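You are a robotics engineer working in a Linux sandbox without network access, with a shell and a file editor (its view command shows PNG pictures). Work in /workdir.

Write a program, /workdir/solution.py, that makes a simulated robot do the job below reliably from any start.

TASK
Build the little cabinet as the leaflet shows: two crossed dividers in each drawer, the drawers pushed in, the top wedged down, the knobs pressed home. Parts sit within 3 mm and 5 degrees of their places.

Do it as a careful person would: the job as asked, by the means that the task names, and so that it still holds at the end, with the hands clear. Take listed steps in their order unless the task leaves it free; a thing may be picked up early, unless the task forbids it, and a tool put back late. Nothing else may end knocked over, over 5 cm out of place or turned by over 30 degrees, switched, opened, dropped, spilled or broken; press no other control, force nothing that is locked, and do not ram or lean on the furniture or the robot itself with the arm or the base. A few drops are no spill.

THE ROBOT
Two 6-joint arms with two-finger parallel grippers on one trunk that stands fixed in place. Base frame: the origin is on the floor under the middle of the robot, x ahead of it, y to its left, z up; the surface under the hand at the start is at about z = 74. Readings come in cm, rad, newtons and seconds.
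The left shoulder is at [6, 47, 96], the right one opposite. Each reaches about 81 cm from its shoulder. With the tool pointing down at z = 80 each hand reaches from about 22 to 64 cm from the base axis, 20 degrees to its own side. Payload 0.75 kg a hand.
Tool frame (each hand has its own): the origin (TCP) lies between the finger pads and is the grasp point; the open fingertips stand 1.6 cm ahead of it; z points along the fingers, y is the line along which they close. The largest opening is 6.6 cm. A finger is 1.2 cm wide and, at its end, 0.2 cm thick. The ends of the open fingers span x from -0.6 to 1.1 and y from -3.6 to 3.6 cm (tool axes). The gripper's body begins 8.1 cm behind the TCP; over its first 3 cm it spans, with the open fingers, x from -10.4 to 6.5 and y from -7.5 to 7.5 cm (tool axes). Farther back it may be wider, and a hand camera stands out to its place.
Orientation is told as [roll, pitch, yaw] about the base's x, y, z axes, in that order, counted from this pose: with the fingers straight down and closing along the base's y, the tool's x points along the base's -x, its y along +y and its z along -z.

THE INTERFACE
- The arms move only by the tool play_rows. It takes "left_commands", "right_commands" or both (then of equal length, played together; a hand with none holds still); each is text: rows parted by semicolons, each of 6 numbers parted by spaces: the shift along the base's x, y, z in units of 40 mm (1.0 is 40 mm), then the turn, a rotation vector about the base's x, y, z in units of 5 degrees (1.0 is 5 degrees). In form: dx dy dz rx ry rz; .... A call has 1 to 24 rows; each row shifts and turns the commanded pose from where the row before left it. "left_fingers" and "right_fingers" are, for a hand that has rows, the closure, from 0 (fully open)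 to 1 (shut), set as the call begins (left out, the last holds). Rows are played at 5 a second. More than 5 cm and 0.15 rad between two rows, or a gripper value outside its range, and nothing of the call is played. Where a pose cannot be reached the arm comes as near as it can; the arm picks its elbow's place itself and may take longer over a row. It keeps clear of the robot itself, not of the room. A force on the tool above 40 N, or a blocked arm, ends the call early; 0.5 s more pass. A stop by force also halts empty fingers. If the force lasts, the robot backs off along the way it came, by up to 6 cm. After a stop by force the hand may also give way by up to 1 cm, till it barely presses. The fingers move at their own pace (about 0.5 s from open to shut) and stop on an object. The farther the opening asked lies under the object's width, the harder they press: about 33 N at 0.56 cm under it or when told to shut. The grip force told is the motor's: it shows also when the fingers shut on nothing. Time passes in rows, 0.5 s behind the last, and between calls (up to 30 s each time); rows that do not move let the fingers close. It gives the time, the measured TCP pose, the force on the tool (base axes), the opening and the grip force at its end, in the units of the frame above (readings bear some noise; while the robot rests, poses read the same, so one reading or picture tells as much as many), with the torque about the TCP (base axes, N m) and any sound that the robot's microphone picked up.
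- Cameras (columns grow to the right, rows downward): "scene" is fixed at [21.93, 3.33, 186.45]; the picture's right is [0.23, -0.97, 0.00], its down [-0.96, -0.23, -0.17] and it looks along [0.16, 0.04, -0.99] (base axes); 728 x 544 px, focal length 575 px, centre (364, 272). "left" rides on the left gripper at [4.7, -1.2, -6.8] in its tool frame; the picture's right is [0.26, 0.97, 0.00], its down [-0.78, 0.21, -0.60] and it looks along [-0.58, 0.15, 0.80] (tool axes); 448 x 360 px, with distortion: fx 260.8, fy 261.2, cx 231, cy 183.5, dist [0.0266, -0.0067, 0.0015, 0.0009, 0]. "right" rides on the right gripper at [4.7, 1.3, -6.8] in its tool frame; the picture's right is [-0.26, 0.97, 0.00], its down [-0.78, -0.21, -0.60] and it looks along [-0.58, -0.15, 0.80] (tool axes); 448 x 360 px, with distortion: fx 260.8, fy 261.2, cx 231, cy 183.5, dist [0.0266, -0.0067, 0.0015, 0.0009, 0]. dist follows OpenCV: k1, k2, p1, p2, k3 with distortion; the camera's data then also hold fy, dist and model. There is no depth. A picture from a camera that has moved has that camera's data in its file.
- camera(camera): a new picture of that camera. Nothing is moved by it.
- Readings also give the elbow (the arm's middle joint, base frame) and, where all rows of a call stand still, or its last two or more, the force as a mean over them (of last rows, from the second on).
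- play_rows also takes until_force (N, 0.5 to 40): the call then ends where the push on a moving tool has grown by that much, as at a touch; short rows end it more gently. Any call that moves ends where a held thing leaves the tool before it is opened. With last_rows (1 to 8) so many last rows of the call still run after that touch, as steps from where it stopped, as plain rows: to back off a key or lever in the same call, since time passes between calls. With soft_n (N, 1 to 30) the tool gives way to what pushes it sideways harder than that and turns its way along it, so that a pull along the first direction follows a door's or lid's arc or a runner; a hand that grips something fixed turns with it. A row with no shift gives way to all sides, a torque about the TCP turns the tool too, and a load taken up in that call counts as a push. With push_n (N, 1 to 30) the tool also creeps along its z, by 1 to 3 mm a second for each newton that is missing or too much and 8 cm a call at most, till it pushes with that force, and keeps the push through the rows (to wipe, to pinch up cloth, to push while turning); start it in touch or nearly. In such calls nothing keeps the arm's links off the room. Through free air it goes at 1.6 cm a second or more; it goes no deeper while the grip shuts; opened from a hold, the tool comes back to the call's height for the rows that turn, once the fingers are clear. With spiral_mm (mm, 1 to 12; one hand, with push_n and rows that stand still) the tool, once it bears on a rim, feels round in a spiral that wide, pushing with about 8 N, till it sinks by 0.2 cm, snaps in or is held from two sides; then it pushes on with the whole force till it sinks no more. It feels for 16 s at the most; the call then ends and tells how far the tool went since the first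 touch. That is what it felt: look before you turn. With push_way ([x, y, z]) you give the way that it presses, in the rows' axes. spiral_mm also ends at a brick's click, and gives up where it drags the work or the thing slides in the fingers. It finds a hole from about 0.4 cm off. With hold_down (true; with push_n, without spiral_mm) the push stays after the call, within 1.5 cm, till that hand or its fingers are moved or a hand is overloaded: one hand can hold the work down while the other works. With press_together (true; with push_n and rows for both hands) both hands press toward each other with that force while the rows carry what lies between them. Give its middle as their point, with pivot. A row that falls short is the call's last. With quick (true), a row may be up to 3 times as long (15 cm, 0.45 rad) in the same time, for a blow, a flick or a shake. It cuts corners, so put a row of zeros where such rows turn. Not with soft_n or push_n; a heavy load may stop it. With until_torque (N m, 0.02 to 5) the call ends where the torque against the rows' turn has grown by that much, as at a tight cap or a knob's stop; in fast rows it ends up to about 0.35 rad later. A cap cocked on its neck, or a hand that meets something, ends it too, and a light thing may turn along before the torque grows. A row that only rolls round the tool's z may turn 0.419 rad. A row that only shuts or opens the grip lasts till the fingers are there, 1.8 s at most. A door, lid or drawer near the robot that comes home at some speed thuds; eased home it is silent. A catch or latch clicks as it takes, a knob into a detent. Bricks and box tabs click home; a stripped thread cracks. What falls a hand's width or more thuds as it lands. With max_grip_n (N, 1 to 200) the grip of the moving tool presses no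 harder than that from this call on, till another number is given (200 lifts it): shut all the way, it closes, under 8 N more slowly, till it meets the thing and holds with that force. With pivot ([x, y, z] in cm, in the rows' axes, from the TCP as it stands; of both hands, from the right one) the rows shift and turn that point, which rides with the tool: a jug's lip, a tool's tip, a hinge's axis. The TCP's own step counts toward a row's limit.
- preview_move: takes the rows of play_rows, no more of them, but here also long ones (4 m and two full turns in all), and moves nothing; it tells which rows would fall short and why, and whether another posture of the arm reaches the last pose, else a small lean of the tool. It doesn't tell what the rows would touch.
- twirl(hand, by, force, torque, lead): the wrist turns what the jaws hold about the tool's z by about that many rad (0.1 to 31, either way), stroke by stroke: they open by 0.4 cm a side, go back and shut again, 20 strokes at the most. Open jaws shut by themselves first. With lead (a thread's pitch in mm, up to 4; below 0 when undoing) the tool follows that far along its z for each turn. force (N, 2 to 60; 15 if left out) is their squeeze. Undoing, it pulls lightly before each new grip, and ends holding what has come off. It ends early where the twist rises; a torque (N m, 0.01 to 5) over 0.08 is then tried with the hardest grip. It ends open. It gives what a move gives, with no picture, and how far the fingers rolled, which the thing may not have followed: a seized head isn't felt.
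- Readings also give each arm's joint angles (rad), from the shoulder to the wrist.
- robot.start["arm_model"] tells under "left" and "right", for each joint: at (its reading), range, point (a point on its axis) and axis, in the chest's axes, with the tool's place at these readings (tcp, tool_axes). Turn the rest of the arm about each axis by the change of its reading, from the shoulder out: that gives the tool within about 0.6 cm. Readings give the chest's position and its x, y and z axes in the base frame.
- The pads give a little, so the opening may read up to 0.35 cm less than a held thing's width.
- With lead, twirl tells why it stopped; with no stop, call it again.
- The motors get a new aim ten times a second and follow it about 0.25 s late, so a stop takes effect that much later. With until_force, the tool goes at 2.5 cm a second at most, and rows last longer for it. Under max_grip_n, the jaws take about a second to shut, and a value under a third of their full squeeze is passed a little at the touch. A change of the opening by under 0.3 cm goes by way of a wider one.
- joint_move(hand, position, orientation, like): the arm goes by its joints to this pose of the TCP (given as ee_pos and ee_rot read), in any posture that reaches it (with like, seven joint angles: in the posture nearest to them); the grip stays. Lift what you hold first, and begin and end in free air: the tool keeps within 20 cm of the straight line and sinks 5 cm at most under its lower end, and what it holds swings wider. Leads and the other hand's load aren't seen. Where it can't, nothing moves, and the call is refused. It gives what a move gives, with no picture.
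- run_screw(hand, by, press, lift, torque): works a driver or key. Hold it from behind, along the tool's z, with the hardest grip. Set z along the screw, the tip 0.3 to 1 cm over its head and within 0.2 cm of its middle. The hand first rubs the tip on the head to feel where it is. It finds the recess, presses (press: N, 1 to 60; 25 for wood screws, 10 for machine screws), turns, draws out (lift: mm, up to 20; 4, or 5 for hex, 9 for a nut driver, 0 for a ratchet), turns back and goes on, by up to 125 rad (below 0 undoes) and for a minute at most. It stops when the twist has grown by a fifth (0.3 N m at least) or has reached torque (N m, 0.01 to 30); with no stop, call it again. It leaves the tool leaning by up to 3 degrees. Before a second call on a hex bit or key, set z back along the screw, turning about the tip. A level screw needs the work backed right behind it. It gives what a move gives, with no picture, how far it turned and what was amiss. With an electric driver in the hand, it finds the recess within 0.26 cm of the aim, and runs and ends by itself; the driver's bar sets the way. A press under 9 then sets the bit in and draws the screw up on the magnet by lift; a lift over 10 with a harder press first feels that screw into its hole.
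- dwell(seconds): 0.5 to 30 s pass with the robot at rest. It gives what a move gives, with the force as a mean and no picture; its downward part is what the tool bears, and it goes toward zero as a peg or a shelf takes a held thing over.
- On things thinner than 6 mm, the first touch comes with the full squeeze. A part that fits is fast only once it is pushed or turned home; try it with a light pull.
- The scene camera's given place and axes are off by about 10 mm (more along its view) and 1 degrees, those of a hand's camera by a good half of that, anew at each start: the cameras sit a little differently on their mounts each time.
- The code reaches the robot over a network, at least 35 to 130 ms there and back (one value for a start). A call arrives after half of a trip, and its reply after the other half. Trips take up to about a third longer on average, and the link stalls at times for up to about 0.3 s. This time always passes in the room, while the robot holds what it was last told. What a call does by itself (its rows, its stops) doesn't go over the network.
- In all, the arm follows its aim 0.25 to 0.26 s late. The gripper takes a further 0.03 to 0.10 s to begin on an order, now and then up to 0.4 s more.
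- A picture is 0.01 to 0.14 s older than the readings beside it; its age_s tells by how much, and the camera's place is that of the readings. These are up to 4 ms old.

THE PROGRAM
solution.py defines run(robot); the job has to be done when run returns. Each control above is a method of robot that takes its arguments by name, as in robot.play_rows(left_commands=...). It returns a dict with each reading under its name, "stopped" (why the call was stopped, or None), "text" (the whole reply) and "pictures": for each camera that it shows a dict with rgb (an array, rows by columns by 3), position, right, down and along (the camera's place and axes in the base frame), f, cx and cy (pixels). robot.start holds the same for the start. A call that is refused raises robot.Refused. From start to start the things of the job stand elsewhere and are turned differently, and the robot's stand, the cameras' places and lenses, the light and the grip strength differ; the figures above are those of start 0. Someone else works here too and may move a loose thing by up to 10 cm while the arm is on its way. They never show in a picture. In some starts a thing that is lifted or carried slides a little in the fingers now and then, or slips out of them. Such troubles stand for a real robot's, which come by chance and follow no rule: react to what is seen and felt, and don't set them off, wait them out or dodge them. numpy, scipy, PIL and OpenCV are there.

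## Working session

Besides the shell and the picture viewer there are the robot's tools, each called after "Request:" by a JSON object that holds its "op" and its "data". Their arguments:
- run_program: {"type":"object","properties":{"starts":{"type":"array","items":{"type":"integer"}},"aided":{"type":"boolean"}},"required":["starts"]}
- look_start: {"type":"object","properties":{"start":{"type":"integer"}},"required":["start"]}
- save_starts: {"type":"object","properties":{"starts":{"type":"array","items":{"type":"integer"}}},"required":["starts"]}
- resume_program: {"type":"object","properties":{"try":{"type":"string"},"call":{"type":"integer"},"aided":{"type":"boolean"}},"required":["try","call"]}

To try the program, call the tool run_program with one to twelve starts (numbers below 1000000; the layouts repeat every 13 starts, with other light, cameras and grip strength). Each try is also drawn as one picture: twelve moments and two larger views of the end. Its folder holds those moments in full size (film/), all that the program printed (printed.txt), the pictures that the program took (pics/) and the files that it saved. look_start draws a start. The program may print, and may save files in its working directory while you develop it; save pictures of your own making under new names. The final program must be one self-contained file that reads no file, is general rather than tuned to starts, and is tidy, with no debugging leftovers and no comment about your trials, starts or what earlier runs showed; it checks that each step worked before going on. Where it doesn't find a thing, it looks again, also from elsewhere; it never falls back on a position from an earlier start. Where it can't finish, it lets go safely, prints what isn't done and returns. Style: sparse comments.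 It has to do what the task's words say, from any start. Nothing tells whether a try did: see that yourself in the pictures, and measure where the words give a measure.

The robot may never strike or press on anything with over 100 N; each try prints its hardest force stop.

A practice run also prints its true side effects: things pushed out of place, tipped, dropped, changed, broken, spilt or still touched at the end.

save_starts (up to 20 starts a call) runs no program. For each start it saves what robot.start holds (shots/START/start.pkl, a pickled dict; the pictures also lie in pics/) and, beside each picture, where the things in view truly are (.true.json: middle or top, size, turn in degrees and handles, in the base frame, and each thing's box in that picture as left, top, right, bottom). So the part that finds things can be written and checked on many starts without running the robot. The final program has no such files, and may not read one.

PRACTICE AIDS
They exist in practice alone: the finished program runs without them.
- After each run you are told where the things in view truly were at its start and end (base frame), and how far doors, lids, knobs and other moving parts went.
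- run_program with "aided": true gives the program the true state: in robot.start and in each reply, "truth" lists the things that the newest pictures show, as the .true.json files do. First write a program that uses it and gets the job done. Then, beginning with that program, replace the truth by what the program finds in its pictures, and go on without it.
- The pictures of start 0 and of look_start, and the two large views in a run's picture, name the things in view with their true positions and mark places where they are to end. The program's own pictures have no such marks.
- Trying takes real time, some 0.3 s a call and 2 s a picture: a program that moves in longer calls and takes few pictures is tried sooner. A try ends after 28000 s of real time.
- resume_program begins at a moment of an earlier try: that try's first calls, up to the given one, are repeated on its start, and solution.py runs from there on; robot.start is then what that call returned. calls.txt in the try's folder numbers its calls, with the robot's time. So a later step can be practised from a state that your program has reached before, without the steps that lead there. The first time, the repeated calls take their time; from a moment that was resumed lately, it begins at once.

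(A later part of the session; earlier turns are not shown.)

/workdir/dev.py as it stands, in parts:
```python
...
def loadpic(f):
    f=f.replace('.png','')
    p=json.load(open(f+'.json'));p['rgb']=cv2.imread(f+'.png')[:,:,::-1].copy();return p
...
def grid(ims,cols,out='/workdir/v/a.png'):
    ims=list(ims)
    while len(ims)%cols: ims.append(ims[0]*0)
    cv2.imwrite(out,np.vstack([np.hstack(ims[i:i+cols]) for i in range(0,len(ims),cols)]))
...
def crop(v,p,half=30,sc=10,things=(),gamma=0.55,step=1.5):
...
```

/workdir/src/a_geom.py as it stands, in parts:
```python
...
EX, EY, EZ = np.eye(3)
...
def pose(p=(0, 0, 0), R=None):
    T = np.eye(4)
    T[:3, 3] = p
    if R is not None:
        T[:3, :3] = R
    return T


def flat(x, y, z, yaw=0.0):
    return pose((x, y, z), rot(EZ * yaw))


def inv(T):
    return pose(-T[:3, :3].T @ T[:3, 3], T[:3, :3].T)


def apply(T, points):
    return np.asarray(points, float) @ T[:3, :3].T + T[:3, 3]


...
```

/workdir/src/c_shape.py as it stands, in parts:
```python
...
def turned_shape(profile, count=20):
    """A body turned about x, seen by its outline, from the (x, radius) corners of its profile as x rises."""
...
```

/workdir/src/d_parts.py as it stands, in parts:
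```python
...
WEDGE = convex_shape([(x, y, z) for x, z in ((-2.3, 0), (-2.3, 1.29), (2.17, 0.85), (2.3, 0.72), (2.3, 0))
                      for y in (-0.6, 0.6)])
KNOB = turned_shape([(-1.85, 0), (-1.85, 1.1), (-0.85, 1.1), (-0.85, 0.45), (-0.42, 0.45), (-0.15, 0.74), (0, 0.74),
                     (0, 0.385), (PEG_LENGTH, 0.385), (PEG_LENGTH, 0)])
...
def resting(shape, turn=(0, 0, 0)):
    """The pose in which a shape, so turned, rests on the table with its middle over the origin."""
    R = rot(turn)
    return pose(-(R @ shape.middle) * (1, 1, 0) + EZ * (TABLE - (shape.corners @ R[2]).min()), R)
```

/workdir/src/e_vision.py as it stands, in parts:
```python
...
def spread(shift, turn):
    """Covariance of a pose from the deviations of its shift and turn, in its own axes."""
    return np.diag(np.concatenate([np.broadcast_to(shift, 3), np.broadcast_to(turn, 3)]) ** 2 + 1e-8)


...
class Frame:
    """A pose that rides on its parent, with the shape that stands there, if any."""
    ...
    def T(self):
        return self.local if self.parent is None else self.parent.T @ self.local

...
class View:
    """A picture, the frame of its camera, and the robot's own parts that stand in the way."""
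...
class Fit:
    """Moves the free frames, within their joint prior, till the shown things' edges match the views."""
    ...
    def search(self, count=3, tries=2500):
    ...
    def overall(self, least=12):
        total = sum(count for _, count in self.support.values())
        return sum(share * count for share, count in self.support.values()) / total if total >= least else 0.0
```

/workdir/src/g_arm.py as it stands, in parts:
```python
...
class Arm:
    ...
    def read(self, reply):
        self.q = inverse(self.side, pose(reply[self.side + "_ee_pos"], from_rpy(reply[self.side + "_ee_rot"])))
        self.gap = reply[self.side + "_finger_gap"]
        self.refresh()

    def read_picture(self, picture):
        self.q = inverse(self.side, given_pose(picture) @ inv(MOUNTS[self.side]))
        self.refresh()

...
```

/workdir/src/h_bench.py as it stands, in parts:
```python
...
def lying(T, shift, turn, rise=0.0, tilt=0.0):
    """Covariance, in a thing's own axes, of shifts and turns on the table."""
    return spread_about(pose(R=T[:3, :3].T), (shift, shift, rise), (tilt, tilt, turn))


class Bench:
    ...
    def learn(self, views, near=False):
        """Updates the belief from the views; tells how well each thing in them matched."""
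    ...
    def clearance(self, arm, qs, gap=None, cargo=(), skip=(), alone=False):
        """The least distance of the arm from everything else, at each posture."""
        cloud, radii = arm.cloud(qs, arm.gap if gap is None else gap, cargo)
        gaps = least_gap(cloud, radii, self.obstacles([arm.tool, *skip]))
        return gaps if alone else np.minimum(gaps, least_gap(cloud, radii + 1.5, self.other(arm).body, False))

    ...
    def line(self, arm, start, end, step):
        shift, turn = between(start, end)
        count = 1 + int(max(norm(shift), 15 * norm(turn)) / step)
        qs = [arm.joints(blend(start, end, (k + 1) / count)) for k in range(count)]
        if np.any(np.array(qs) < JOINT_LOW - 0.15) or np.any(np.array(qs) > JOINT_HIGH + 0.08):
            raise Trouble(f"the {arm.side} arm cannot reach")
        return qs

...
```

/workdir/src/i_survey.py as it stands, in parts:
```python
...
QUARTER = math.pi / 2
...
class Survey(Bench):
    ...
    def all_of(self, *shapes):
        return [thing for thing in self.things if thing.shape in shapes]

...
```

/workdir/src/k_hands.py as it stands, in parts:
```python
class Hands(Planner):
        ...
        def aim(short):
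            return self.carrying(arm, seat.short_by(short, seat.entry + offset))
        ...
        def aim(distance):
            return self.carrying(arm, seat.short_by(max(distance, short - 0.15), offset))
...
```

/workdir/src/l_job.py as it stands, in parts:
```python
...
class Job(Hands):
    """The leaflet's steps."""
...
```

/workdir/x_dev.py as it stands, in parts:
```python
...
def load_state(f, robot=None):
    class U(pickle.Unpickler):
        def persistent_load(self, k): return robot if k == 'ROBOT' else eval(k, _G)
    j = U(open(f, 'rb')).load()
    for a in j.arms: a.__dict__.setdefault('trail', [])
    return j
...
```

Request:
{"op": "resume_program", "data": {"try": "026_start2", "call": 566, "aided": true}}

```text
start 2: the program ran to its end; ended at 1055 s after 87 calls; force stops 0; side effects: none; picture: runs/029_start2/film.png
truly, at the start (base frame, cm): cabinet foot middle [45.1, 6.9, 75.1], turned -82.0 degrees; cabinet side middle [51.3, -7.9, 83.7], turned -90.0 degrees; cabinet side middle [51.3, -14.1, 83.7], turned -90.0 degrees; cabinet back middle [51.3, -19.7, 81.0], turned 0.0 degrees; cabinet top middle [34.2, -15.9, 76.0], turned -87.0 degrees; tusk wedge middle [62.3, -24.1, 74.6], turned 17.0 degrees; tusk wedge middle [62.6, 10.8, 74.6], turned -61.0 degrees; drawer box middle [31.8, 26.3, 75.8], turned -81.0 degrees; long divider middle [30.6, 44.0, 76.1], turned -90.0 degrees; short divider middle [35.0, 44.0, 76.1], turned -90.0 degrees; drawer box middle [44.8, 25.9, 75.8], turned -86.0 degrees; long divider middle [39.6, 44.0, 76.1], turned -90.0 degrees; short divider middle [44.0, 44.0, 76.1], turned -90.0 degrees; drawer box middle [60.5, 27.6, 75.8], turned -91.0 degrees; long divider middle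 [48.6, 44.0, 76.1], turned -90.0 degrees; drawer knob middle [51.2, -41.8, 75.5], turned -105.0 degrees
truly, at the end (base frame, cm): cabinet foot middle [42.4, 6.8, 75.1], turned -91.0 degrees; cabinet side middle [42.5, 13.7, 83.7], turned -91.0 degrees; cabinet side middle [42.3, 0.0, 83.7], turned -90.0 degrees; cabinet back middle [47.1, 6.9, 82.6], turned 89.0 degrees; cabinet top middle [42.3, 6.9, 91.2], turned -91.0 degrees; tusk wedge middle [62.3, -24.1, 74.6], turned 17.0 degrees; tusk wedge middle [42.5, 14.3, 91.0], turned 88.0 degrees; drawer box middle [39.9, 6.9, 78.0], turned -89.0 degrees; drawer box middle [41.9, 6.9, 82.6], turned -91.0 degrees; drawer box middle [41.8, 6.9, 87.2], turned -91.0 degrees; drawer knob middle [51.2, -41.8, 75.5], turned -105.0 degrees; drawer knob middle [34.5, 6.7, 78.1], turned -85.0 degrees; drawer knob middle [44.1, -23.2, 75.5], turned -163.0 degrees; leaflet middle [79.9, 29.6, 87.3], turned -87.0 degrees; small frame middle [35.3, -83.0, 76.3], turned -90.0 degrees
```

```bash
cd /workdir && cut -c1-250 runs/029_start2/log.txt | grep -v ' look' | head -70; cat > t18.py <<'E'
exec(open('/workdir/dev.py').read())
ims=[]
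for tag in ('k1','k2','w2'):
  if os.path.exists(f'runs/029_start2/s_{tag}.pkl'):
    j=load_state(f'runs/029_start2/s_{tag}.pkl')
    k=[t for t in j.all_of(KNOB if tag[0]=='k' else WEDGE) if t.parent][0];v=j.views[-1]
    ims+=[crop(v,apply(k.T,(-0.3,0,0)),50,5),crop(v,apply(k.T,(-0.3,0,0)),50,5,j.things)]
    print(apply(inv(k.T),v.frame.place),k.local[:3,3])
grid(ims[::2]+ims[1::2],len(ims)//2)
E
python3 t18.py
```

```text
  931 c589  left [ -2.     0.01 -11.49] read [ 4.6 -1.4 11.6] moved [-0.02  0.03 -0.02]
  933 c590  left [ -4.     0.03 -22.97] read [ 6.9 -3.1 22.8] moved [-0.14  0.05 -0.03]
  934 c591  right [ 5.   -0.03 -0.03] read [-6.7 -3.   0.4] moved [0.02 0.04 0.09]
  934 c592      [('foot', [42.3, 6.8, 75.1]), ('edge', [42.3, 14.4, 91.1]), (' box', [41.8, 6.9, 78.0]), ('knob', [36.1, 7.1, 78.2])]
  936 c593  right [10.   -0.07 -0.06] read [-10.   -3.1   0.8] moved [0.03 0.09 0.15]
  936 c594      [('foot', [42.3, 6.8, 75.1]), ('edge', [42.3, 14.4, 91.1]), (' box', [41.8, 6.9, 78.0]), ('knob', [36.1, 7.1, 78.3])]
  938 c595  right [14.   -0.1  -0.09] read [-14.   -0.9   0.5] moved [0.   0.06 0.11]
  938 c596      [('foot', [42.3, 6.8, 75.1]), ('edge', [42.3, 14.4, 91.1]), (' box', [41.9, 6.9, 78.0]), ('knob', [36.2, 7.1, 78.4])]
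   !! 597 None ["right joints allow a turn about the tool's z of: [1.222, -4.712]", 'heard: snap']
  943 c597  push_n 18 [-19.6  -8.9   8.3] None ["right joints allow a turn about the tool's z of: [1.222, -4.712]", 'heard: snap']
  943 c598      [('foot', [42.4, 6.8, 75.1]), ('edge', [42.4, 14.4, 91.1]), (' box', [41.9, 6.8, 78.0]), ('knob', [36.6, 6.8, 78.2])]
   !! 599 stopped in row 9 (right hand): the arm was blocked (hand on something outside); the commanded pose is now the measured one ["right joints allow a turn about the tool's z of: [1.222, -4.712]", 'stops so far: 1', 'stopped in row 9 (right hand
  945 c599  push_n 24 [0.4 1.9 0.4] stopped in row 9 (right hand): the arm was blocked (hand on something outside); the commanded pose is now the measured one ["right joints allow a turn about the tool's z of: [1.222, -4.712]", 'stops so far: 1', 'st
  945 c600      [('foot', [42.4, 6.8, 75.1]), ('edge', [42.5, 14.3, 91.0]), (' box', [41.9, 6.9, 78.0]), ('knob', [36.6, 6.9, 78.2])]
 1006 c628  right [  0.03   2.   -11.5 ] read [ 0.9  2.5 10.2] moved [-0.08  0.06 -0.12]
 1007 c629  right [  0.06   4.   -23.  ] read [ 3.6  0.1 24.3] moved [-0.01  0.05 -0.02]
 1009 c630  left [-0.07 -5.   -0.  ] read [-3.   1.7 -0.6] moved [ 1.41 -0.75  3.59]
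 1009 c631      [('foot', [42.4, 6.8, 75.1]), ('edge', [42.5, 14.4, 91.1]), (' box', [39.9, 6.9, 78.0]), ('knob', [34.5, 6.7, 78.1])]
 1011 c632  left [ -0.14 -10.    -0.01] read [-4.4  2.5  0.3] moved [ 0.71 -2.12  3.97]
 1011 c633      [('foot', [42.4, 6.8, 75.1]), ('edge', [42.5, 14.4, 91.0]), (' box', [39.9, 6.9, 78.0]), ('knob', [34.5, 6.7, 78.1])]
 1013 c634  left [ -0.2  -14.    -0.01] read [-1.5  1.8  0.4] moved [-0.04 -3.31  4.37]
 1013 c635      [('foot', [42.4, 6.8, 75.1]), ('edge', [42.5, 14.4, 91.0]), (' box', [39.9, 6.9, 78.0]), ('knob', [34.5, 6.7, 78.1])]
 1016 c636  push_n 18 [-2.9  2.1 -1. ] None ['left hand out of reach, approached as far as the arm can: row 13 (row 13: the arm is stretched; short by 0.0 cm and 0.0 rad)', "left joints allow a turn about the tool's z of: [0.175, -0.175]", 'stops so 
 1016 c637      [('foot', [42.4, 6.8, 75.1]), ('edge', [42.5, 14.4, 91.0]), (' box', [39.9, 6.9, 78.0]), ('knob', [34.5, 6.7, 78.1])]
 1017 c638  push_n 24 [-1.5  0.9  0.3] None ['left hand out of reach, approached as far as the arm can: row 1 (row 1: the arm is stretched; short by 0.0 cm and 0.0 rad)', "left joints allow a turn about the tool's z of: [0.349, 0.0]", 'stops so far: 
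 1017 c639      [('foot', [42.4, 6.8, 75.1]), ('edge', [42.5, 14.4, 91.0]), (' box', [39.9, 6.9, 78.0]), ('knob', [34.5, 6.7, 78.1])]
[-12.79   7.69  10.7 ] [-5.45  0.14  1.92]
[-11.35   7.06  13.58] [-5.31  0.12  1.91]
[  1.65 -17.37   4.99] [ 0.07  7.52 14.22]
```

View /workdir/v/a.png

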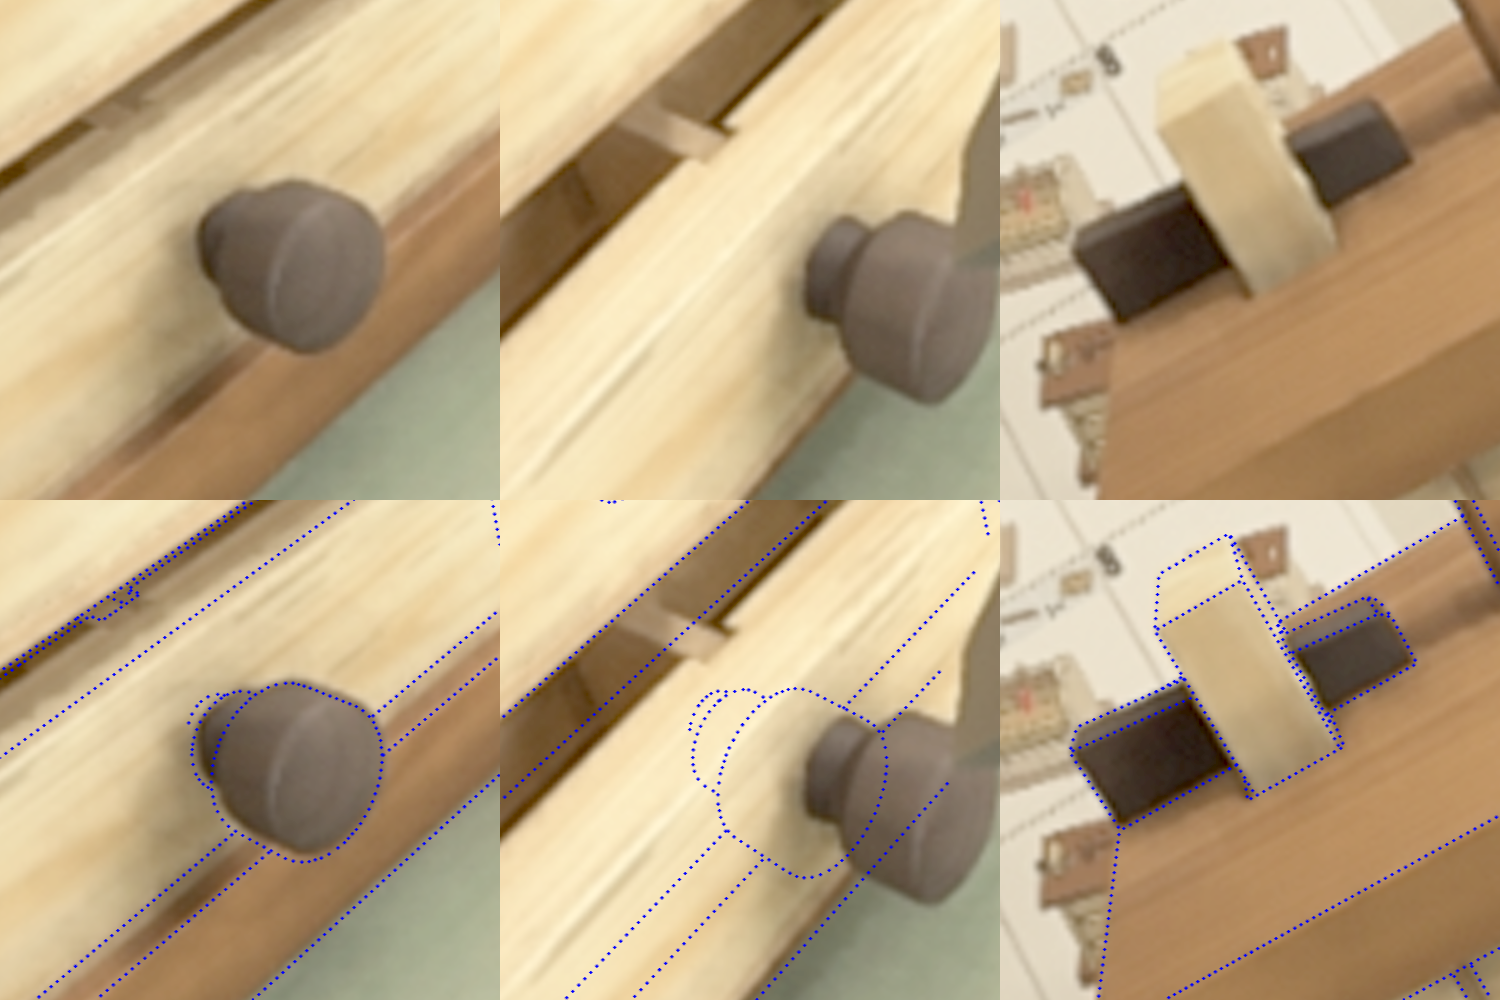

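```bash
cd /workdir && grep -n 'look' runs/029_start2/log.txt | cut -c1-140| tail -8; python3 - <<'E'
import cv2,numpy as np,glob
a=cv2.imread('runs/029_start2/s_leaf.jpg');print(a.shape)
fs=sorted(glob.glob('runs/029_start2/film/*'));print(fs)
ims=[cv2.resize(cv2.imread(f),(672,504)) for f in fs[8:10]]
cv2.imwrite('v/a.png',np.hstack(ims+[a]))
E
```

```text
1:  896 c571   look 501L 0.4s drawer 0.32(0.1) block 0.50(0.0)
2:  914 c577   look 502R 0.1s right_si 0.29(0.1)
3:  925 c584   look 503L 0.2s 
18:  973 c610   look 504L 0.5s drawer 0.23(0.1) drawer 0.47(0.2) knob 0.31(0.1)
19:  983 c614   look 505L 0.1s wedge 0.37(0.3)
20:  998 c622   look 506R 0.2s drawer 0.00(0.0) top 0.00(0.0) foot 0.00(0.0) right_si 0.00(0.0) wedge 0.00(0.0) knob 0.00(0.0)
33: 1038 c647   look 507L 0.8s drawer 0.27(0.0) drawer 0.44(0.1) wedge 0.91(2.0) knob 0.28(0.1)
(504, 627, 3)
['runs/029_start2/film/00_873s.png', 'runs/029_start2/film/01_873s.png', 'runs/029_start2/film/02_924s.png', 'runs/029_start2/film/03_924s.png', 'runs/029_start2/film/04_924s.png', 'runs/029_start2/film/05_973s.png', 'runs/029_start2/film/06_973s.png', 'runs/029_start2/film/07_1029s.png', 'runs/029_start2/film/08_1029s.png', 'runs/029_start2/film/09_1029s.png', 'runs/029_start2/film/10_1055s.png', 'runs/029_start2/film/11_1055s.png']
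```

View /workdir/v/a.png

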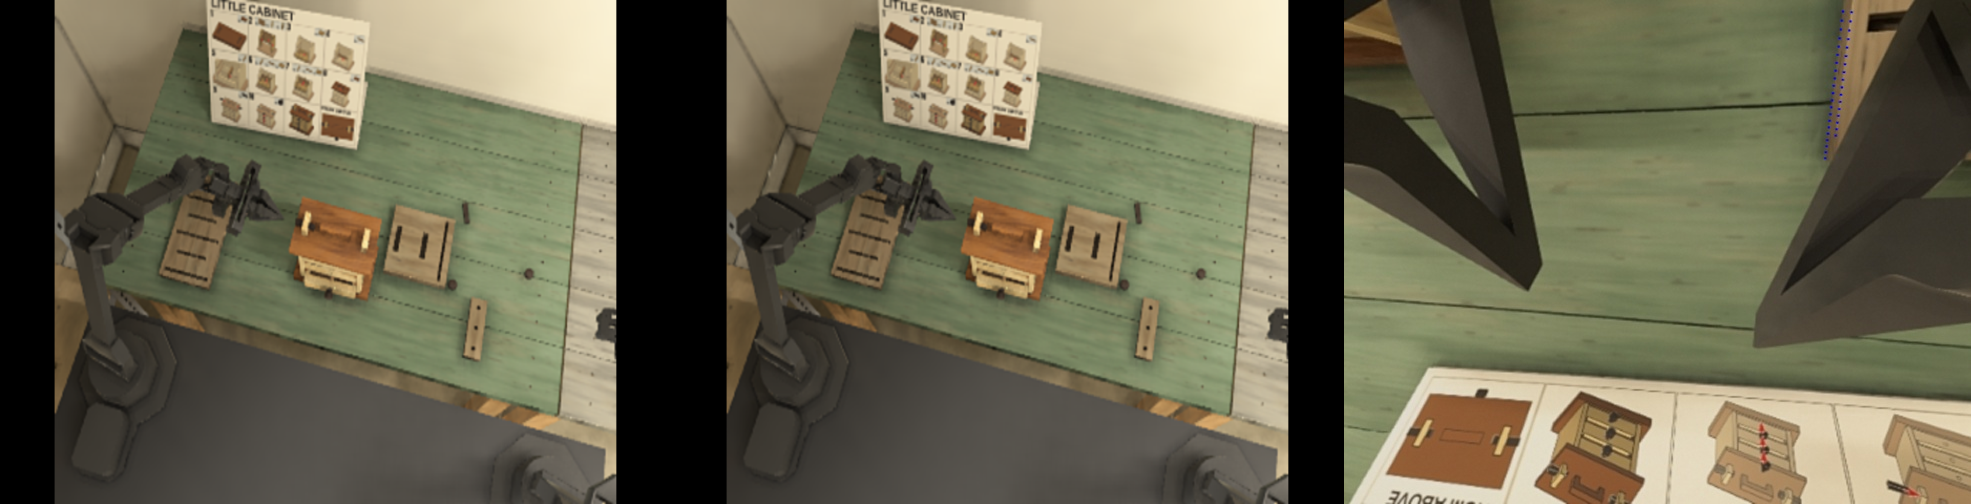

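```bash
cd /workdir && cat > t18.py <<'E'
exec(open('/workdir/dev.py').read())
j=load_state('runs/029_start2/s_leaf.pkl');v=j.views[-1]
im=np.ascontiguousarray(v.rgb[::-1,::-1,::-1])
src=np.float32([(1427-1344,393),(1532-1344,402),(1511-1344,489),(1386-1344,474)])/1.4
dst=np.float32([(0,0),(19.6,0),(19.6,12.2),(0,12.2)])*30+(60,100)
a=cv2.warpPerspective(im,cv2.getPerspectiveTransform(src,dst.astype(np.float32)),(720,520),flags=cv2.INTER_CUBIC)
for y in (-7.2,7.2):
    for d in (-2.3,0,2.3): x=int(60+30*(9.8+y+d));cv2.line(a,(x,180),(x,240),(255,0,0))
b=cv2.resize(im[270:360,110:448][::-1,::-1],None,fx=3.3,fy=3.3,interpolation=cv2.INTER_CUBIC)
b=cv2.copyMakeBorder(b,0,520-b.shape[0],0,0,0)
cv2.imwrite('v/a.png',np.hstack([a,b]))
E
python3 t18.py
```

```text
(no output)
```

View /workdir/v/a.png

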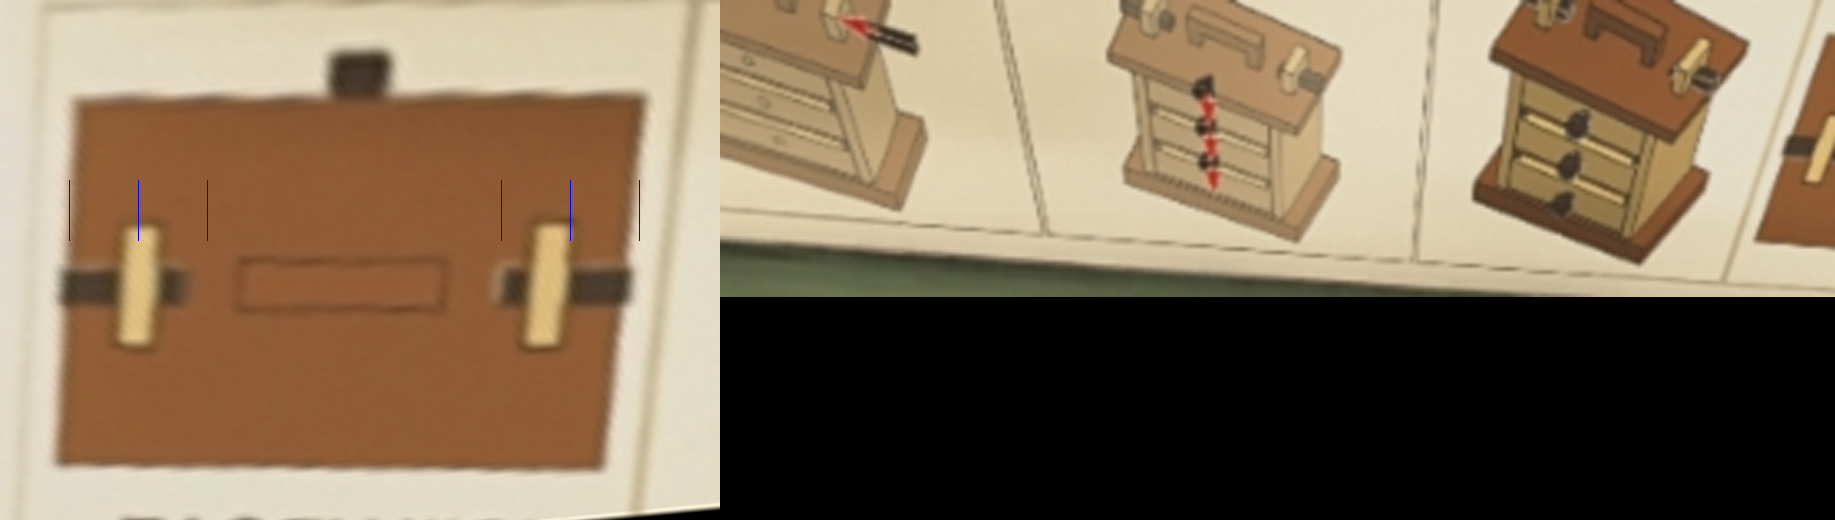

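```bash
cd /workdir && cat > t18.py <<'E'
exec(open('/workdir/dev.py').read())
for n in (505,506):
    j=load_state(f'runs/029_start2/k{n}.pkl')
    for a in j.arms: print(n,a.side,a.q,a.tool.place,a.tool.T[:3,2],a.tool.T[:3,0],'aim',a.aim[:3,3],j.clearance(a,[a.q]),j.clearance(a,[a.q],alone=True))
for f in sorted(glob.glob('runs/029_start2/pics/*left.png'))[-8:-2]:
    p=loadpic(f);j.left.read_picture(p);print(f[-12:],j.left.q,j.left.tool.place)
fs=sorted(glob.glob('runs/029_start2/pics/*left.png'))[-8:-5]
grid([cv2.imread(f)[::-1,::-1] for f in fs]+[cv2.resize(cv2.imread('runs/029_start2/o506a.jpg'),(448,360))],4)
E
python3 t18.py
```

```text
505 left [-0.29  0.34  1.79 -1.1   1.1  -1.26] [43.73 19.13 94.68] [-0.1  -0.81 -0.58] [-0.01 -0.58  0.82] aim [42.61 20.01 91.09] [2.01] [2.01]
505 right [-0.19 -0.43  1.96 -0.06  1.61 -0.22] [ 28.2  -51.88 107.15] [-0.01 -0.   -1.  ] [-1.    0.    0.01] aim [ 27.93 -52.66 107.39] [3.] [3.]
506 left [-0.31  0.38  1.78 -1.1   1.07 -1.29] [43.96 18.25 93.54] [-0.09 -0.81 -0.58] [ 0.02 -0.59  0.81] aim [42.66 18.52 90.67] [0.88] [0.88]
506 right [ 1.01  0.78  0.79 -0.05  1.29  1.51] [38.96  3.75 93.68] [ 0.13  0.22 -0.97] [-0.86  0.51  0.  ] aim [38.88  4.24 94.25] [1.39] [1.39]
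690_left.png [-0.33  0.4   1.55 -0.95  1.22 -1.52] [45.44 17.34 97.24]
692_left.png [-0.38  0.48  1.27 -0.86  1.4  -1.72] [ 46.33  15.14 101.26]
694_left.png [-0.44  0.63  0.86 -0.84  1.63 -1.92] [ 46.45  11.74 105.69]
696_left.png [-0.56  0.95  0.27 -0.84  1.72 -2.2 ] [ 46.51   4.28 105.28]
698_left.png [-0.57  0.97  0.23 -0.84  1.73 -2.22] [ 46.35   3.99 105.32]
707_left.png [-1.19  0.38  1.71  0.8   1.27 -1.03] [33.95 14.19 92.37]
```

View /workdir/v/a.png

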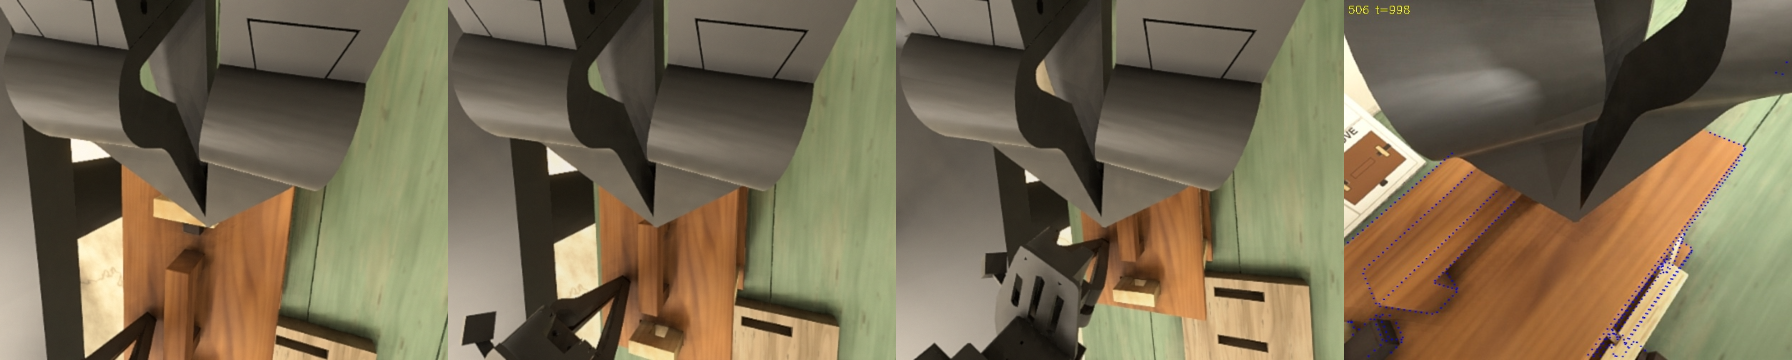

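```bash
cd /workdir && python3 - <<'E'
def sub(p,*pairs):
    s=open(p).read()
    for a,b in zip(pairs[::2],pairs[1::2]):
        assert s.count(a)==1,(p,a,s.count(a))
        s=s.replace(a,b)
    open(p,'w').write(s)
open('ed.py','w').write('''def sub(p,*pairs):
    p=p if '.' in p else [f for f in __import__('glob').glob('/workdir/src/'+p+'_*.py')][0]
    s=open(p).read()
    for a,b in zip(pairs[::2],pairs[1::2]):
        assert s.count(a)==1,(p,a,s.count(a))
        s=s.replace(a,b)
    open(p,'w').write(s)
def cut(p,a,b,new):
    p=p if '.' in p else [f for f in __import__('glob').glob('/workdir/src/'+p+'_*.py')][0]
    s=open(p).read();i=s.index(a);k=s.index(b,i) if b else len(s)
    open(p,'w').write(s[:i]+new+s[k:])
''')
E
cat > t18.py <<'E'
exec(open('/workdir/dev.py').read())
P=[(-1.95, 0), (-1.88, 0.6), (-1.68, 1.08), (-0.85, 1.1), (-0.55, 0.62), (-0.3, 0.62), (-0.12, 0.72), (0, 0.72), (0, 0.385), (1.05, 0.385), (1.05, 0)]
S=turned_shape(P);ims=[]
def show(j,v,k,pr,half):
    k.shape=S
    f=Fit([v],[k],[k],[k],pr,2).search(4,3000);print(f.overall(),k.place)
    ims.extend([crop(v,apply(k.T,(-0.5,0,0)),half,200/half),crop(v,apply(k.T,(-0.5,0,0)),half,200/half,[k])])
j=load_state('runs/029_start2/s_k2.pkl');k=[t for t in j.all_of(KNOB) if t.parent][0];k.local=k.local@pose((-1.5,0,0));show(j,j.views[-1],k,spread(0.4,0.04),32)
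j=load_state('runs/020_start2/k520.pkl');Job.learn(j,j.views);k=Frame(flat(58.7,-33,0)@resting(S,EY*QUARTER),None,S);show(j,j.views[-1],k,lying(k.T,0.5,0.01,0.03),36)
p=loadpic('runs/020_start2/pics/522_right.png');j.right.gap=4.58;j.right.read_picture(p);v=View(p,j.right.camera,j.right.fingers);show(j,v,k,lying(k.T,0.2,0.01,0.03),36)
j=load_state('runs/021_start2/k513.pkl');Job.learn(j,j.views);k=j.right.held;show(j,j.views[0],k,spread(0.1,0.02),32)
grid(ims[::2]+ims[1::2],4)
E
python3 t18.py
```

```text
0.6393291962177255 [34.46  6.84 78.32]
0.6487884421651549 [ 58.69 -32.92  75.05]
0.6831324558403287 [ 58.77 -32.89  75.05]
0.6417993594342596 [36.04  7.12 78.12]
```

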